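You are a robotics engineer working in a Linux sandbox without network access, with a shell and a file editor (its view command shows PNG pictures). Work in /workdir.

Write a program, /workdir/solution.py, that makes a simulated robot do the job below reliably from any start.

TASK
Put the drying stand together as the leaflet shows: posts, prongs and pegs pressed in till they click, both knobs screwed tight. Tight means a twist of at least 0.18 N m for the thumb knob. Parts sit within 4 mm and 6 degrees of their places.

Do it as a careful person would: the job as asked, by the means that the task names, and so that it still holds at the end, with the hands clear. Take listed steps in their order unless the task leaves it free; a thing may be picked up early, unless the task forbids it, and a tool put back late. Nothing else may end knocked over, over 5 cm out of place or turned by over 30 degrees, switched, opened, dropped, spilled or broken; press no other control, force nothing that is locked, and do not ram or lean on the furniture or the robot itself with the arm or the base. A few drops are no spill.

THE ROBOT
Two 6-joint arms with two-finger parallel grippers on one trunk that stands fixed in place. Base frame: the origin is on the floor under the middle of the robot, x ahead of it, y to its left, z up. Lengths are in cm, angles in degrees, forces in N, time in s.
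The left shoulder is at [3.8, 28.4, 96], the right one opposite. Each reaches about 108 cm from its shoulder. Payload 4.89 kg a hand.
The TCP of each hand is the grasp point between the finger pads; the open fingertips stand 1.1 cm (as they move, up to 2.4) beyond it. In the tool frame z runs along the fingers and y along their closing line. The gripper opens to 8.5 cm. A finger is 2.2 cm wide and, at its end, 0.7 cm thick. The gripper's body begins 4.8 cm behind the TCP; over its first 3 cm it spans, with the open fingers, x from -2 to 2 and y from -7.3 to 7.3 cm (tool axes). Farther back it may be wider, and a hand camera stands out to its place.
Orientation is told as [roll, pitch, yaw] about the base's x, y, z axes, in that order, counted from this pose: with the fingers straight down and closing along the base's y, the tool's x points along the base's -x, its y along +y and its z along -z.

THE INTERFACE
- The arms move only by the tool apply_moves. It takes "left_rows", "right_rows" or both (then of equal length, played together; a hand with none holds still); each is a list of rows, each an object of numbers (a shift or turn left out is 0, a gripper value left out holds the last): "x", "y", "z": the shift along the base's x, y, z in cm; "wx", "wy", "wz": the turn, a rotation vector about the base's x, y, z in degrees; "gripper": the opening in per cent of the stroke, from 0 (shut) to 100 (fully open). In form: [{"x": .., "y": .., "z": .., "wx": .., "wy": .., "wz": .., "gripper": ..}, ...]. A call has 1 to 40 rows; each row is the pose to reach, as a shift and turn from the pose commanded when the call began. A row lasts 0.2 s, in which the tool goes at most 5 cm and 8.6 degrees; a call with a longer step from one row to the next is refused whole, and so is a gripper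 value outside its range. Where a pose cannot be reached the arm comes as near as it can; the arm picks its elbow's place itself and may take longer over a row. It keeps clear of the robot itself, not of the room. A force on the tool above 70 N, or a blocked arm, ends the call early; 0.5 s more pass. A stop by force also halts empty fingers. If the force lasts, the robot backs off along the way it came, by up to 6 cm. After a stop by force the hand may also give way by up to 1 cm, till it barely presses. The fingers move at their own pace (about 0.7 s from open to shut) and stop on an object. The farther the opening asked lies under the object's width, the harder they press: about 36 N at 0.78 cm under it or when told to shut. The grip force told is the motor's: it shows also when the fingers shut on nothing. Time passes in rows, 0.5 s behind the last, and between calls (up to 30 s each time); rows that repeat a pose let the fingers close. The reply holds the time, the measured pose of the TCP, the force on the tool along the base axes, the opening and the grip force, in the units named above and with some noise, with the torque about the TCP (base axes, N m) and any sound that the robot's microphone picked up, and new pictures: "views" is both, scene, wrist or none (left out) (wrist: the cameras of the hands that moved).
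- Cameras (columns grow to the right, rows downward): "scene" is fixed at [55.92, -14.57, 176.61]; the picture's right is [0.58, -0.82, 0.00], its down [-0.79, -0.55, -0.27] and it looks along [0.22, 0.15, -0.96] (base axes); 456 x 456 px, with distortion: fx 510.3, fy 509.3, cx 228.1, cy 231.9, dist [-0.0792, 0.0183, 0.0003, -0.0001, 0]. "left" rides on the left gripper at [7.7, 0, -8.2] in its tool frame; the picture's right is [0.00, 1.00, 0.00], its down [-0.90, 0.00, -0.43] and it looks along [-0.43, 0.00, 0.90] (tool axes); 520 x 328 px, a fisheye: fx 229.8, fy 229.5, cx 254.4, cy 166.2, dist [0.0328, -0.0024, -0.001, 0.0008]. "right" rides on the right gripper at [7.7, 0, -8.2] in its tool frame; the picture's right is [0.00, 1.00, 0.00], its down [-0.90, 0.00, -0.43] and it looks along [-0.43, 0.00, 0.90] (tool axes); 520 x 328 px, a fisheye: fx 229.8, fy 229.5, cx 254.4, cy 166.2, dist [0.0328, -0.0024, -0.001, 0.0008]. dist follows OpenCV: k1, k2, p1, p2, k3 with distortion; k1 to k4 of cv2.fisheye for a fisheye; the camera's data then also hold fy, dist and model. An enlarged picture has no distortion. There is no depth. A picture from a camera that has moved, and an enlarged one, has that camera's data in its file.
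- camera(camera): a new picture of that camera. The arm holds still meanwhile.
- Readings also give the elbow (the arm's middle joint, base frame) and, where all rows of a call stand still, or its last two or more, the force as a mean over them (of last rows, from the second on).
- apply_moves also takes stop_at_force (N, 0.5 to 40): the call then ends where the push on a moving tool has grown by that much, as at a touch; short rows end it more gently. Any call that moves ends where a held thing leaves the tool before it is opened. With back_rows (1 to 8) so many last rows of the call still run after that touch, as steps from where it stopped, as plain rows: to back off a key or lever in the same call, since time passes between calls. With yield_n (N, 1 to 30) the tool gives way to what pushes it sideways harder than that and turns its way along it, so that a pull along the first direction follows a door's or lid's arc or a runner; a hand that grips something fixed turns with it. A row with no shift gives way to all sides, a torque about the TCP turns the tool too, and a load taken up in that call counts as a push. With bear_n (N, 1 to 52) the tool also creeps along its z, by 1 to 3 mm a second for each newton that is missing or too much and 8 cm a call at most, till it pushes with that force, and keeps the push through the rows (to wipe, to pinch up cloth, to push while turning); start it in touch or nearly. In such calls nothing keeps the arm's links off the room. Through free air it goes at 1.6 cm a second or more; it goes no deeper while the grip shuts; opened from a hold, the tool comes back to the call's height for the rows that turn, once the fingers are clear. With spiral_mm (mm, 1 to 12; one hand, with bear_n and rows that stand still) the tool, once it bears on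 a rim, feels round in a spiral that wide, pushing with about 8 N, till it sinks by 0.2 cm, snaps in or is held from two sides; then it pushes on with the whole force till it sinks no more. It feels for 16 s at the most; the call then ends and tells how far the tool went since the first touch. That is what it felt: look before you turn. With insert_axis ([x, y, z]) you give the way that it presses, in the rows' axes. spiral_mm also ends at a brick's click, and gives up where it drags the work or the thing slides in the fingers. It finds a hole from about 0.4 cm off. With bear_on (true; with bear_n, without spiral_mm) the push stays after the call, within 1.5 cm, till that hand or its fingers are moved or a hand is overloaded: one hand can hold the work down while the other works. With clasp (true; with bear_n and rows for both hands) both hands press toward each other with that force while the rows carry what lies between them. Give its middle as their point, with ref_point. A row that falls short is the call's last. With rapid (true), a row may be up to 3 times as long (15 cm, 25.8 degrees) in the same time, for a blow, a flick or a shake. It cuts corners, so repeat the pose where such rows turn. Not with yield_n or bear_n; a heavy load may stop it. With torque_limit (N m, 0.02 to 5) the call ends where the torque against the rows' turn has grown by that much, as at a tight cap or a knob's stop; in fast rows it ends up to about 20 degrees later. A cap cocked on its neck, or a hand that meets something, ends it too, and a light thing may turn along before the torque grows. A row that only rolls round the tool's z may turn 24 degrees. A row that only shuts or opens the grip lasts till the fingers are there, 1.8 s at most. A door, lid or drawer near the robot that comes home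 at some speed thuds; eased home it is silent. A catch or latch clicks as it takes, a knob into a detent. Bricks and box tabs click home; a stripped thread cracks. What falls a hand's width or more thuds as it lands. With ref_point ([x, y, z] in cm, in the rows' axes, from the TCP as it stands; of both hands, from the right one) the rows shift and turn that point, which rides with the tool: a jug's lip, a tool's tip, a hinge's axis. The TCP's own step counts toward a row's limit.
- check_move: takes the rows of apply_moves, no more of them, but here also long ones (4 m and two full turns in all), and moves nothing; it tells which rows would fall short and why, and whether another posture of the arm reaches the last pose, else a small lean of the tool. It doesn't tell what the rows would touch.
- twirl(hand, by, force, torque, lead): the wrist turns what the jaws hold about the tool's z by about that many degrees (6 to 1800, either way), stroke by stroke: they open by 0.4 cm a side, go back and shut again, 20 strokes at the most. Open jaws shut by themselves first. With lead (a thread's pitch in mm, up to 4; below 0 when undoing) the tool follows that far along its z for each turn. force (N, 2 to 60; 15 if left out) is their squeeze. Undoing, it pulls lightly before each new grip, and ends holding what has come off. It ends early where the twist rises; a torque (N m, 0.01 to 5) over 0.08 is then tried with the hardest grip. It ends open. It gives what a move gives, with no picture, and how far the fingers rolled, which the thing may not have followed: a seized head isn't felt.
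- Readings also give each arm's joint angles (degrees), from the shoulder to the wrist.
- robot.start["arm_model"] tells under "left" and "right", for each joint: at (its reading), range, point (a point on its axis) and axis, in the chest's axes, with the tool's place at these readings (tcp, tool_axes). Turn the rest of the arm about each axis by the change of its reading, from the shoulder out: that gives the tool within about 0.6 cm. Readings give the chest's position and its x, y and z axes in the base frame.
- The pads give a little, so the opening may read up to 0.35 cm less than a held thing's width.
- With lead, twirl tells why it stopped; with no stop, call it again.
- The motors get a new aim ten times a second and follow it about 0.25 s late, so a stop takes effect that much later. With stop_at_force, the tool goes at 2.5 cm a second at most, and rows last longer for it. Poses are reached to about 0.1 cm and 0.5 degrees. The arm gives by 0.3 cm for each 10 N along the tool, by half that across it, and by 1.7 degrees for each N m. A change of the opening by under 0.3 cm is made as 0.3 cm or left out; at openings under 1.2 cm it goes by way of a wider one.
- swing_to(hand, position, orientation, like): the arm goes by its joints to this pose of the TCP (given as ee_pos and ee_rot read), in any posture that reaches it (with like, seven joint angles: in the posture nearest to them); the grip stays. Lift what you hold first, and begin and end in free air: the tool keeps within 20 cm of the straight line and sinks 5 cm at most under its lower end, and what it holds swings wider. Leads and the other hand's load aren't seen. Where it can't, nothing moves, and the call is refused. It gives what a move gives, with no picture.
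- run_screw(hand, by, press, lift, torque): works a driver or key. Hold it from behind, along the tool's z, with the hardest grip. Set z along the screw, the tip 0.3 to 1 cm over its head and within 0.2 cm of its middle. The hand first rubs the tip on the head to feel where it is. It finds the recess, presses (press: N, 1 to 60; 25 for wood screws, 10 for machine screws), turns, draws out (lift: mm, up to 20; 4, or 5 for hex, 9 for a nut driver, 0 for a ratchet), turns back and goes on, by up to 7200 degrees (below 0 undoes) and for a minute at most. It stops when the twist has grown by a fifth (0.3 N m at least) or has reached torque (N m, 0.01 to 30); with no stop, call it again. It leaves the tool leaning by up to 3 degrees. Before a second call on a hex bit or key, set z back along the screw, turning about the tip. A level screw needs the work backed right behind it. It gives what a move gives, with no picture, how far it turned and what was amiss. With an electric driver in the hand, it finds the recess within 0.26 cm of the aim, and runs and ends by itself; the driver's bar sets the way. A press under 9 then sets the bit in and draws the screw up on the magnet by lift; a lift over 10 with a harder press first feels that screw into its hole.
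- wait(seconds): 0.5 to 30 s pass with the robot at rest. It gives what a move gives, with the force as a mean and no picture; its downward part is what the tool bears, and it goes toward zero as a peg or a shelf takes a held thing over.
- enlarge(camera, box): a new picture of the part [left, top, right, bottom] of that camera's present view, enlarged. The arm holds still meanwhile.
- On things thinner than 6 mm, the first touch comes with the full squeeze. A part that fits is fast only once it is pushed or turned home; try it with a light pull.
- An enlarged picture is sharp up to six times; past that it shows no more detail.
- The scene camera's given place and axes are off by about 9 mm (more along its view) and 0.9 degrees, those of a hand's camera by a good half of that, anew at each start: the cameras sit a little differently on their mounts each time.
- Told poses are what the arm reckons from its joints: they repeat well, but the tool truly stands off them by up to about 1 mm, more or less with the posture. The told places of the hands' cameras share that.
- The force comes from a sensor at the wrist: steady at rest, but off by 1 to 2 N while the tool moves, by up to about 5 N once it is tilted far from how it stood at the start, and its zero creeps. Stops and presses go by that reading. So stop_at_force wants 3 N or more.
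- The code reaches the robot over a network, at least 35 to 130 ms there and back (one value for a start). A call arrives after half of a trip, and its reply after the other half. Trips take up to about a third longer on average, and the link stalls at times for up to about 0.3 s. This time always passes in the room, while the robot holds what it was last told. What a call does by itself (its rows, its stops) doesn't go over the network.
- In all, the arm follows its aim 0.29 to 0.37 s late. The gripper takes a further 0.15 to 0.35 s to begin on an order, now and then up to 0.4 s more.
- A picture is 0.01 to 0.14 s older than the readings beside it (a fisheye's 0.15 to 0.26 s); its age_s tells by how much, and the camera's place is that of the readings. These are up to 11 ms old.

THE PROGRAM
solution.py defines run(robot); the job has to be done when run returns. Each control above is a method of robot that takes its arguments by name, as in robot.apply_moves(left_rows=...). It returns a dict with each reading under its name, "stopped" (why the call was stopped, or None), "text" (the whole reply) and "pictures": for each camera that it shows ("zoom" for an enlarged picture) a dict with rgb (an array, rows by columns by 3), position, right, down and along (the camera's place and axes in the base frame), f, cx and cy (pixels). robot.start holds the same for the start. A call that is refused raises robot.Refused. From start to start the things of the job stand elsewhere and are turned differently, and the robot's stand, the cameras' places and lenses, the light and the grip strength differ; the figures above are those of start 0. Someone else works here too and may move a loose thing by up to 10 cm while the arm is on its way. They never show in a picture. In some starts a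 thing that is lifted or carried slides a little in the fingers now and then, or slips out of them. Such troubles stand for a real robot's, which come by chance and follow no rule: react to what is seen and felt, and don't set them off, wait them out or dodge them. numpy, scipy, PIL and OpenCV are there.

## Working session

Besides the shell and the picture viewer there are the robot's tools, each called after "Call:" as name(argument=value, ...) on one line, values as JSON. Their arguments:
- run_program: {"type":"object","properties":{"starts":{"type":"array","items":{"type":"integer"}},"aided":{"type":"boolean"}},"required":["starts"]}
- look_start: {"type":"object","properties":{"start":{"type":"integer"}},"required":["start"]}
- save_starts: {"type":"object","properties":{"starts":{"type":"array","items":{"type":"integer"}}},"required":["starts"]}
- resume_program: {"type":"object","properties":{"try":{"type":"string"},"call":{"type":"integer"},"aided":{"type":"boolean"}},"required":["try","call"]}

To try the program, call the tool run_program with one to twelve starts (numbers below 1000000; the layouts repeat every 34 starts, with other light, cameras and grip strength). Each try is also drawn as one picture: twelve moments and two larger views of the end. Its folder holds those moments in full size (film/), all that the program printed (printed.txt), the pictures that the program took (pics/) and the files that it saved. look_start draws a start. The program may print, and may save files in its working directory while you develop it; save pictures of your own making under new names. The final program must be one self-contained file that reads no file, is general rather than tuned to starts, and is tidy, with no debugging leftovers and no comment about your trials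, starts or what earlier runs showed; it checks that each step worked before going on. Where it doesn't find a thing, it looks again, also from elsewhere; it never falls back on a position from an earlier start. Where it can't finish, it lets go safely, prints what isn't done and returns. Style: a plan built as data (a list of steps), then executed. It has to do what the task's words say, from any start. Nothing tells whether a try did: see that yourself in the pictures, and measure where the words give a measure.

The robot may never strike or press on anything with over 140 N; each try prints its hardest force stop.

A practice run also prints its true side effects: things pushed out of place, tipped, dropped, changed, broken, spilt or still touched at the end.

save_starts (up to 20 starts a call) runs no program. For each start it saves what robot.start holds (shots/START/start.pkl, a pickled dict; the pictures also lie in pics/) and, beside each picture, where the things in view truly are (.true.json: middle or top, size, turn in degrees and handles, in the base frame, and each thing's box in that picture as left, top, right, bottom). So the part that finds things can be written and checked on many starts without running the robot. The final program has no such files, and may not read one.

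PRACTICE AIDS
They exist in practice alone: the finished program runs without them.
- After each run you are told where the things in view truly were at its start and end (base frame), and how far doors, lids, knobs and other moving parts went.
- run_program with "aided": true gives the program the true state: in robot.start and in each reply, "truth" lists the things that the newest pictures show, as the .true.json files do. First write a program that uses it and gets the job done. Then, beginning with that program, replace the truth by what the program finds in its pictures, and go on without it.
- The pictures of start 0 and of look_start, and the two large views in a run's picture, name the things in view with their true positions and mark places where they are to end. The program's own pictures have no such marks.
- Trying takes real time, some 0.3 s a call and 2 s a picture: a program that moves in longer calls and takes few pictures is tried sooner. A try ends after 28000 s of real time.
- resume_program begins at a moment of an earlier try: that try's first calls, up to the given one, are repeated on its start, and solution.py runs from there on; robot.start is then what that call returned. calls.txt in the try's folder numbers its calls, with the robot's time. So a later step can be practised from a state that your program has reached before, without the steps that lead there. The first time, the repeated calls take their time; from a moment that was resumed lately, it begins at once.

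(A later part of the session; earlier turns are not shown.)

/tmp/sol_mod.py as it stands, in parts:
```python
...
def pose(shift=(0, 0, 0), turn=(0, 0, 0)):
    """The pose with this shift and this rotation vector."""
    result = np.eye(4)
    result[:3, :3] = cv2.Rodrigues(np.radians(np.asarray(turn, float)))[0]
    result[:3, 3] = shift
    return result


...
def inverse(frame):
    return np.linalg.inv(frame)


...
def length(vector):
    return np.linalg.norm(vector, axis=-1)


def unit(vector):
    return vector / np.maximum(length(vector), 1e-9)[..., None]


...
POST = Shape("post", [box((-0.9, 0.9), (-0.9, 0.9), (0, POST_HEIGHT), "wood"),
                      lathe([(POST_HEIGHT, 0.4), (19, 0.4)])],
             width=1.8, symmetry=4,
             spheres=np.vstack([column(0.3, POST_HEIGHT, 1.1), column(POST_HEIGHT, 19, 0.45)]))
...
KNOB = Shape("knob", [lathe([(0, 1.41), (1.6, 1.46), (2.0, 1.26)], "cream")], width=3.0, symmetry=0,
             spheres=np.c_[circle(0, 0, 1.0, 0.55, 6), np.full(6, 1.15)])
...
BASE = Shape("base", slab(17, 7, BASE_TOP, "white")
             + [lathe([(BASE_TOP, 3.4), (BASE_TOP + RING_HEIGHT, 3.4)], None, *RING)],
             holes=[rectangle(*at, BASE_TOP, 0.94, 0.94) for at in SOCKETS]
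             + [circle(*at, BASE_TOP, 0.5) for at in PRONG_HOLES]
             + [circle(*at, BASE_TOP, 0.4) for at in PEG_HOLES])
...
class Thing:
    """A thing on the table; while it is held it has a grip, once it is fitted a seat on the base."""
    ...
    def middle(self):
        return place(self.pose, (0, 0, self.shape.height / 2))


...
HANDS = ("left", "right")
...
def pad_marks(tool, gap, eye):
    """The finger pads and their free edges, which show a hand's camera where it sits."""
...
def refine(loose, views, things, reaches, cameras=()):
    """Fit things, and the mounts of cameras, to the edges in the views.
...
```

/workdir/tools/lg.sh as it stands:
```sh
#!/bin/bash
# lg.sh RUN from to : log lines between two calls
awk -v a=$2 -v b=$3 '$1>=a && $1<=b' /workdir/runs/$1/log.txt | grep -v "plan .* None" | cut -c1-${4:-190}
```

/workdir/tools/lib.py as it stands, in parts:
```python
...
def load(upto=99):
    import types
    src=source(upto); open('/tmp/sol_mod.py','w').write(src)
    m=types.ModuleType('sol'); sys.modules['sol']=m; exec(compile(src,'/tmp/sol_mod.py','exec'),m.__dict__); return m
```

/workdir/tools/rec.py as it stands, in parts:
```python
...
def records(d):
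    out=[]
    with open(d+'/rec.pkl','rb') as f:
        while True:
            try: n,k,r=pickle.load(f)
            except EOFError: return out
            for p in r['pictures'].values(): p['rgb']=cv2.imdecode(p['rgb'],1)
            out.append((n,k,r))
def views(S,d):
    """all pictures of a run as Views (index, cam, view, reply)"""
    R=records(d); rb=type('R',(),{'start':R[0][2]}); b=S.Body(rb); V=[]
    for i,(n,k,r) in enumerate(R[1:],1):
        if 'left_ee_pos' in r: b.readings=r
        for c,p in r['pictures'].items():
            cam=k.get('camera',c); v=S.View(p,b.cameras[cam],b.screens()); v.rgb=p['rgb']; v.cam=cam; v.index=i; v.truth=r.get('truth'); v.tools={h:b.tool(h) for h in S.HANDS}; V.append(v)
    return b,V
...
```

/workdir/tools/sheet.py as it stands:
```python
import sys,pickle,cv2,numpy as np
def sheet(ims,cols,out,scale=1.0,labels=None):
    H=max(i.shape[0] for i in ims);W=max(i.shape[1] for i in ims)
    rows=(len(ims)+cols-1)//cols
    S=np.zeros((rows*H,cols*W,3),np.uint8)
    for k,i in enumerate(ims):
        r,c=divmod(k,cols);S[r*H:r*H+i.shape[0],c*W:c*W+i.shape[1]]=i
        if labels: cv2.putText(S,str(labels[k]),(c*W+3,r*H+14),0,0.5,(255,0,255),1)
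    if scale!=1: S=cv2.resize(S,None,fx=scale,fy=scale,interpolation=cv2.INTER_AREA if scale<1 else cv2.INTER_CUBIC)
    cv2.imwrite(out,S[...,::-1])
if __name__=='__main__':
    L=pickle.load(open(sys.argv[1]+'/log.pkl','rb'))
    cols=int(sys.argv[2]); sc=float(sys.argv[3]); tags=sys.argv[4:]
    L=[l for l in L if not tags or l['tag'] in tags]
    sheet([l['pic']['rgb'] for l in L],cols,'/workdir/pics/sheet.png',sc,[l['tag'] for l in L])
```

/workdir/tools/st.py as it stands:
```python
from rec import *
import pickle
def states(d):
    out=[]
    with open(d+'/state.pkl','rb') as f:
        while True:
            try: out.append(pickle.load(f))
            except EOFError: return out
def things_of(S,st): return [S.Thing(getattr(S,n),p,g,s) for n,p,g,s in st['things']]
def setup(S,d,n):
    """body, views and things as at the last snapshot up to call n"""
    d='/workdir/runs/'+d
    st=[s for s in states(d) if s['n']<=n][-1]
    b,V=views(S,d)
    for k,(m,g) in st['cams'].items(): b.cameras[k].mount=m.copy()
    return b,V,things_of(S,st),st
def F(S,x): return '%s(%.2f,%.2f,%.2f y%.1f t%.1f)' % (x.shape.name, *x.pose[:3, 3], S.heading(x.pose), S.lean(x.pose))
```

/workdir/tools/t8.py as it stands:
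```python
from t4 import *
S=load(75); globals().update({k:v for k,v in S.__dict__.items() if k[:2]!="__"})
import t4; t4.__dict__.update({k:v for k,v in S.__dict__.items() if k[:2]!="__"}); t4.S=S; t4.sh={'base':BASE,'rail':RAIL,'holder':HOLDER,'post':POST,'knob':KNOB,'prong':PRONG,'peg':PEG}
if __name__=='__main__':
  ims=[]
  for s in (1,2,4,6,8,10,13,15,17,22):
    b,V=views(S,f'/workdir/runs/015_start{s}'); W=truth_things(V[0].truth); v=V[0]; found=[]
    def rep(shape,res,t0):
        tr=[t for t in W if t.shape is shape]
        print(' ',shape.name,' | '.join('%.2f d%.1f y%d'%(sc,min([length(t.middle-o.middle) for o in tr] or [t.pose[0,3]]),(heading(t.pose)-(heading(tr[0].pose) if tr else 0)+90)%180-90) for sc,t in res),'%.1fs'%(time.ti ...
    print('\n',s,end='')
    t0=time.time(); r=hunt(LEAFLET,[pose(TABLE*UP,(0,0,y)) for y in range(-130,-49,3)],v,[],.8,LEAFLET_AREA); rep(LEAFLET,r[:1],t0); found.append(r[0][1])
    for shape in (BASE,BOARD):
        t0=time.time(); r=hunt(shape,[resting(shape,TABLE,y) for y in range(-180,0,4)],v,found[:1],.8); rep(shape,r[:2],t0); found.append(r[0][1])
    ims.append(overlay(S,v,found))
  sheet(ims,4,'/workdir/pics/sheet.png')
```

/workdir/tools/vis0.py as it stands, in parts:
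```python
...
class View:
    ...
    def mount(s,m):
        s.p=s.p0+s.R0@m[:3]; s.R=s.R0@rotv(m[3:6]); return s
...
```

```bash
cd /workdir; cat tools/rec.py tools/lib.py tools/calls.py; ls runs | tail -12; ls -t tools | head -5; cat tools/t12.py; tools/lg.sh 018_start0 0 40 150; tools/lg.sh 018_start0 135 175 170
```

```text
from lib import *
import pickle,cv2,numpy as np
from sheet import sheet
def records(d):
    out=[]
    with open(d+'/rec.pkl','rb') as f:
        while True:
            try: n,k,r=pickle.load(f)
            except EOFError: return out
            for p in r['pictures'].values(): p['rgb']=cv2.imdecode(p['rgb'],1)
            out.append((n,k,r))
def views(S,d):
    """all pictures of a run as Views (index, cam, view, reply)"""
    R=records(d); rb=type('R',(),{'start':R[0][2]}); b=S.Body(rb); V=[]
    for i,(n,k,r) in enumerate(R[1:],1):
        if 'left_ee_pos' in r: b.readings=r
        for c,p in r['pictures'].items():
            cam=k.get('camera',c); v=S.View(p,b.cameras[cam],b.screens()); v.rgb=p['rgb']; v.cam=cam; v.index=i; v.truth=r.get('truth'); v.tools={h:b.tool(h) for h in S.HANDS}; V.append(v)
    return b,V
def overlay(S,v,things,only=None,scale=1,col=(255,0,255),crop=None):
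    im=cv2.resize(v.rgb,None,fx=scale,fy=scale,interpolation=cv2.INTER_CUBIC); U=[]
    for t in only or things:
        far=S.length(t.middle-v.eye)
        e=S.visible_outline(t,v,things,max(5*far/v.focal[0]/scale,t.shape.girth/200))
        if len(e):
            u=(v.pixels(S.place(t.pose,e.points))+.5)*scale-.5; U.append(u)
            for x,y in u: cv2.circle(im,(int(round(x)),int(round(y))),0,col,-1)
    if crop and U:
        c=np.vstack(U); c=((c.min(0)+c.max(0))/2).astype(int); x=max(0,min(c[0]-crop//2,im.shape[1]-crop)); y=max(0,min(c[1]-crop//2,im.shape[0]-crop)); im=im[y:y+crop,x:x+crop]
    return im
import glob,sys,os
sys.path.insert(0,'/workdir/tools')
def source(upto=99):
    return ''.join(open(f).read() for f in sorted(glob.glob('/workdir/src/[0-9]*.py')) if int(os.path.basename(f)[:2])<=upto)
def load(upto=99):
    import types
    src=source(upto); open('/tmp/sol_mod.py','w').write(src)
    m=types.ModuleType('sol'); sys.modules['sol']=m; exec(compile(src,'/tmp/sol_mod.py','exec'),m.__dict__); return m
import sys,pickle,numpy as np
def recs(d):
    f=open(f'/workdir/runs/{d}/rec.pkl','rb'); out=[]
    while True:
        try: out.append(pickle.load(f))
        except EOFError: return out
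if __name__=='__main__':
    R=recs(sys.argv[1]); a,b=int(sys.argv[2]),int(sys.argv[3])
    for i in range(a,b+1):
        n,k,r=R[i]
        h='left' if 'left_rows' in k else 'right' if 'right_rows' in k else k.get('hand')
        if not h: print(i,n,k); continue
        rows=k.get(h+'_rows',[{}]); o={x:y for x,y in k.items() if 'rows' not in x}
        print(i,'t%.1f'%r['time'],h[0],len(rows),{x:round(y,2) for x,y in rows[-1].items() if abs(y)>0.005},o,'P',r[h+'_ee_pos'],'R',r[h+'_ee_rot'],'F',r[h+'_contact_force'],r.get(h+'_mean force',''),'T',r[h+'_ft_torque'],'g',r[h+'_finger_gap'],r.get('heard',''),(r['stopped'] or '')[:60])
016_start42
016_start44
016_start47
016_start51
017_start0
017_start2
017_start8
018_start0
018_start13
018_start2
018_start8
019_start0
lg.sh
st.py
calls.py
reach.py
ed.py
from t8 import *
ims=[]
def calib(s):
    b,V,W,B,q,dt=calibrated(s); board=W[-1]
    refine({board:(.3,.3,.001,.001,.001,1)},V[11:],W,(1,.5,.25,.15))
    fx={t:(.01,)*6 for t in W if t.shape in (BASE,BOARD,POST,PRONG,PEG)}
    refine(fx,V[:1],W,(2.5,1.5,.8,.4,.2),[b.cameras['scene']]); return b,V,W
if __name__=='__main__':
  for s in (1,2,4,6,8,10,13,15,17,22):
    b,V,W=calib(s); print(s,end=' ')
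    for v in (V[0],V[15]):
      for sh,p in ((KNOB,(0,0,2)),(RAIL,(0,0,1.2)),(BASE,(0,2,3.5)),(BOARD,(-3,-2.5,.8))):
        t=[t for t in W if t.shape is sh][0]; X=place(t.pose,p) if sh is not RAIL else np.array(t.t['centre'])+(0,0,.6); u=v.pixels(X+grid((-.3,.3),(-.3,.3),.15))
        print(sh.name[:2],v.sample(v.hues,u).mean(0).round(2), v.sample(v.rgb,u).mean(0).round().astype(int) if sh is KNOB else '',end=' ')
      print(end='\n  ')
    print(end='\r')
    c=V[0].pixels(W[-1].middle).astype(int); x,y=np.clip(c-100,0,256); ims.append(cv2.resize(V[0].rgb[y:y+200,x:x+200],None,fx=2,fy=2,interpolation=cv2.INTER_CUBIC))
  sheet(ims,5,'/workdir/pics/sheet.png',.9)
2 t4 == post 1
22 t47 found base(81.50,21.31,73.97 y-90.5 t0.0) T[81.4, 21.4, 76.1] z74.0 y-91 t0 q [0.54 0.35 0.39 0.94 0.94]
30 t70 found board(82.68,-16.59,74.02 y-89.9 t0.0) T[82.5, -16.5, 75.3] z74.0 y-90 t0 q [0.08 0.14 0.81 0.99 0.87]
30 t70 found leaflet(101.95,3.25,74.43 y-76.4 t0.9) T[111.4, 5.7, 87.3] z74.0 y-76 t0 q [0.98 0.56 0.58 0.39 0.58]
36 t86  measure rail(76.44,-16.62,75.22 y90.1 t0.0) -> [0.63 rail(76.35,-16.63,75.81 y90.1 t0.0)]
36 t86 found rail(76.35,-16.63,75.81 y90.1 t0.0) T[76.2, -16.5, 76.4] z75.8 y-90 t0 q [0.63 0.22 0.65 0.65 0.65]
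135 t282   sits True 0.79 T[86.0, 21.4, 92.4] z91.8 y-91 t0
135 t282 == knob 1
135 t282  plan knob [left 2.74 tilt 0.00 [0.00 0.00 2.72]] 0.5s
135 t282  plan knob [left 3.24 tilt 12.00 [-0.28 0.00 2.90]] 0.5s
143 t299   load hoverq 0.87 q [0.81 0.75] dfoot [-0.03 -0.03 0.01] rot [0.00 0.06 -0.00] knob(70.84,-14.83,76.80 y-29.8 t0.3) T[70.6, -14.7, 77.9] z76.8 y-93 t0 gap 2.96
146 t306   load hoverq 0.75 q [0.65 0.67] dfoot [0.08 -0.04 0.08] rot [-0.02 -0.17 -0.00] knob(85.88,9.16,96.04 y148.9 t0.2) T[86.1, 9.2, 97.2] z96.1 y85 t0 gap 2.96
147 t309   lined q [0.67 0.92] base(81.46,21.32,73.97 y-90.6 t0.0) sweep 270 turn [0.11 0.02 0.56]
150 t314   down rim 0.80 -> 0.72 lat [-0.00 -0.01] F [-0.40 0.30 0.60] T [-0.05 -0.07 0.01]
151 t316    more 4.04 z 96.51 F [0.04 0.60 4.12]
152 t324    stroke 270 270 z 96.38 F [0.40 -3.80 3.70] tw 0.02 gap 2.96
154 t326    more -9 z 96.53 F [0.06 0.89 -8.52]
155 t328    more 9 z 96.41 F [2.51 -0.32 -2.98]
155 t328   fast True
159 t347    stroke 270 270 z 96.26 F [0.20 0.60 -0.20] tw -0.05 gap 2.96
163 t367    stroke 270 270 z 96.16 F [-0.10 -0.60 -0.20] tw 0.00 gap 2.96
167 t386    stroke 270 270 z 96.13 F [1.20 0.40 0.10] tw -0.02 gap 2.96
171 t406    stroke 270 270 z 96.04 F [2.10 -0.30 0.20] tw 0.01 gap 2.96
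175 t425    stroke 270 270 z 95.93 F [0.90 -2.60 -0.20] tw 0.02 gap 2.96
```

```bash
cd /workdir; cat > tools/t13.py <<'EOF'
from st import *
import sys
S=load(); globals().update({k:v for k,v in vars(S).items() if not k.startswith('__')})
def tr(v,t):
    c=[o for o in v.truth or [] if o['name'].endswith(t.shape.name)]
    return min(c,key=lambda o:length(t.middle[:2]-o['centre'][:2])) if c else None
for run in sys.argv[1:]:
    d='/workdir/runs/'+run; ST=states(d); R=records(d); b,V=views(S,d)
    st=[s for s in ST if s['tag']=='load'][0]
    base0=[t for t in things_of(S,st) if t.shape is BASE][0].pose
    BV=[v for v in V if v.cam!='scene'][:8]
    for mode in (0,1):
        cams=[b.cameras[h] for h in HANDS]
        for h in HANDS: b.cameras[h].mount=st['cams'][h][0].copy()
        base=Thing(BASE,base0.copy())
        for v in BV: v.marks=[pad_marks(v.tools[v.cam],R[v.index][2][v.cam+'_finger_gap'],v.eye)] if mode else []
        refine({base:(0.2,0.2,0.01,0.01,0.01,1)},BV,[],(0.45,0.45,0.3,0.3,0.2,0.12) if mode else (0.2,0.12),cams)
        q=refine({base:(0.2,0.2,0.01,0.01,0.01,1)},BV,[],(0.12,),cams)[base]
        print(run,mode,F(S,base),'q%.3f'%q,[c.mount.round(2).tolist() for c in cams])
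        out=[]
        for s in ST:
            if s['tag']!='load' or not s['held']: continue
            W=things_of(S,s); h,i=next(iter(s['held'].items())); p=W[i]
            if p.shape not in (KNOB,POST): continue
            vs=[v for v in V if s['n']-1<=v.index<=s['n'] and v.cam==h]
            if not vs: continue
            tool=vs[-1].tools[h]; p.pose=tool@inverse(p.grip)
            o=tr(vs[0],p)
            if o is None: continue
            if p.shape is KNOB:
                p.pose[2,3]=o['foot_top_z'][0]
                q=refine({p:(0.3,0.3,0.01,0.2,0.6,0.3)},vs,W,(0.5,.3,.15,.1))[p]
                e=p.middle-o['centre']; e[2]=0
                out.append('%s%s err x%.2f y%.2f q%.2f'%(p.shape.name,h[0],e@unit(tool[:3,0]*(1,1,0)),e@tool[:3,1],q))
        print('   ',out)
EOF
cd tools; python t13.py 018_start0 018_start8 018_start13 018_start2
```

```text
018_start0 0 base(81.50,21.31,73.96 y-90.5 t0.0) q0.943 [[-0.18, -0.1, 0.43, 0.35, -0.17, -0.26], [0.82, 0.11, 0.42, -0.84, -0.23, -0.44]]
    ['knobl err x-0.27 y0.00 q0.80', 'knobl err x-0.12 y0.15 q0.69']Traceback (most recent call last):
  File "/workdir/tools/t13.py", line 16, in <module>
    for v in BV: v.marks=[pad_marks(v.tools[v.cam],R[v.index][2][v.cam+'_finger_gap'],v.eye)] if mode else []
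                                                   ~~~~~~~~~~~~~^^^^^^^^^^^^^^^^^^^^^
KeyError: 'left_finger_gap'
```

```bash
cd /workdir/tools; sed -i "s/v.tools={h:b.tool(h) for h in S.HANDS};/v.tools={h:b.tool(h) for h in S.HANDS}; v.gaps={h:b.gap(h) for h in S.HANDS};/" rec.py; sed -i "s/R\[v.index\]\[2\]\[v.cam+'_finger_gap'\]/v.gaps[v.cam]/" t13.py; python t13.py 018_start0 018_start8 018_start13 018_start2
```

```text
018_start0 0 base(81.50,21.31,73.96 y-90.5 t0.0) q0.943 [[-0.18, -0.1, 0.43, 0.35, -0.17, -0.26], [0.82, 0.11, 0.42, -0.84, -0.23, -0.44]]
    ['knobl err x-0.27 y0.00 q0.80', 'knobl err x-0.12 y0.15 q0.69']
018_start0 1 base(81.48,21.31,73.94 y-90.6 t0.0) q0.936 [[-0.22, -0.28, 0.44, 0.09, -0.12, -0.21], [0.99, 0.11, 0.47, -0.82, -0.45, -0.51]]
    ['knobl err x-0.11 y-0.01 q0.75', 'knobl err x0.03 y0.13 q0.64']
018_start8 0 base(83.16,25.54,73.94 y-90.9 t0.0) q0.952 [[-0.17, 0.45, -0.89, 0.47, -0.35, 0.41], [-0.16, 0.1, 0.49, -0.04, -0.5, 0.48]]
    ['knobl err x-0.28 y0.07 q0.57', 'knobl err x-0.37 y0.14 q0.80', 'knobl err x-0.48 y0.16 q0.55', 'knobl err x-0.53 y0.13 q0.62']
018_start8 1 base(83.16,25.53,73.92 y-90.9 t0.0) q0.934 [[-0.27, 0.12, -0.85, -0.02, -0.2, 0.49], [-0.33, -0.01, 0.52, -0.17, -0.28, 0.55]]
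    ['knobl err x0.26 y0.01 q0.48', 'knobl err x0.03 y0.04 q0.71', 'knobl err x-0.12 y0.05 q0.63', 'knobl err x-0.20 y0.03 q0.68']
018_start13 0 base(76.04,28.87,73.93 y-93.8 t0.1) q0.938 [[-0.18, -0.29, 0.15, -0.12, -0.29, 0.15], [0.29, 0.23, 0.02, -0.11, -0.83, 0.03]]
    ['knobl err x-0.18 y0.03 q0.54', 'knobl err x-0.40 y0.01 q0.71', 'knobl err x-0.39 y0.02 q0.69', 'knobl err x-0.26 y-0.04 q0.75']
018_start13 1 base(76.03,28.86,73.90 y-93.8 t0.1) q0.924 [[-0.13, -0.6, 0.18, -0.57, -0.37, 0.16], [0.25, 0.07, 0.09, -0.3, -0.77, 0.06]]
    ['knobl err x0.39 y0.15 q0.48', 'knobl err x-1.25 y0.04 q0.19', 'knobl err x0.00 y0.05 q0.53', 'knobl err x0.13 y-0.04 q0.51']
018_start2 0 base(80.44,18.58,73.93 y7.3 t0.0) q0.911 [[-0.04, -0.11, -0.27, 0.36, 0.01, 0.08], [0.17, -0.08, -0.75, -0.28, -0.12, 0.23]]
    ['knobl err x-0.24 y-0.04 q0.87', 'knobl err x-0.07 y0.00 q0.75']
018_start2 1 base(80.45,18.58,73.91 y7.3 t0.1) q0.889 [[0.03, -0.51, -0.25, -0.28, -0.09, -0.04], [0.02, -0.26, -0.7, -0.54, 0.09, 0.3]]
    ['knobl err x0.11 y0.02 q0.69', 'knobl err x0.27 y0.05 q0.46']
```

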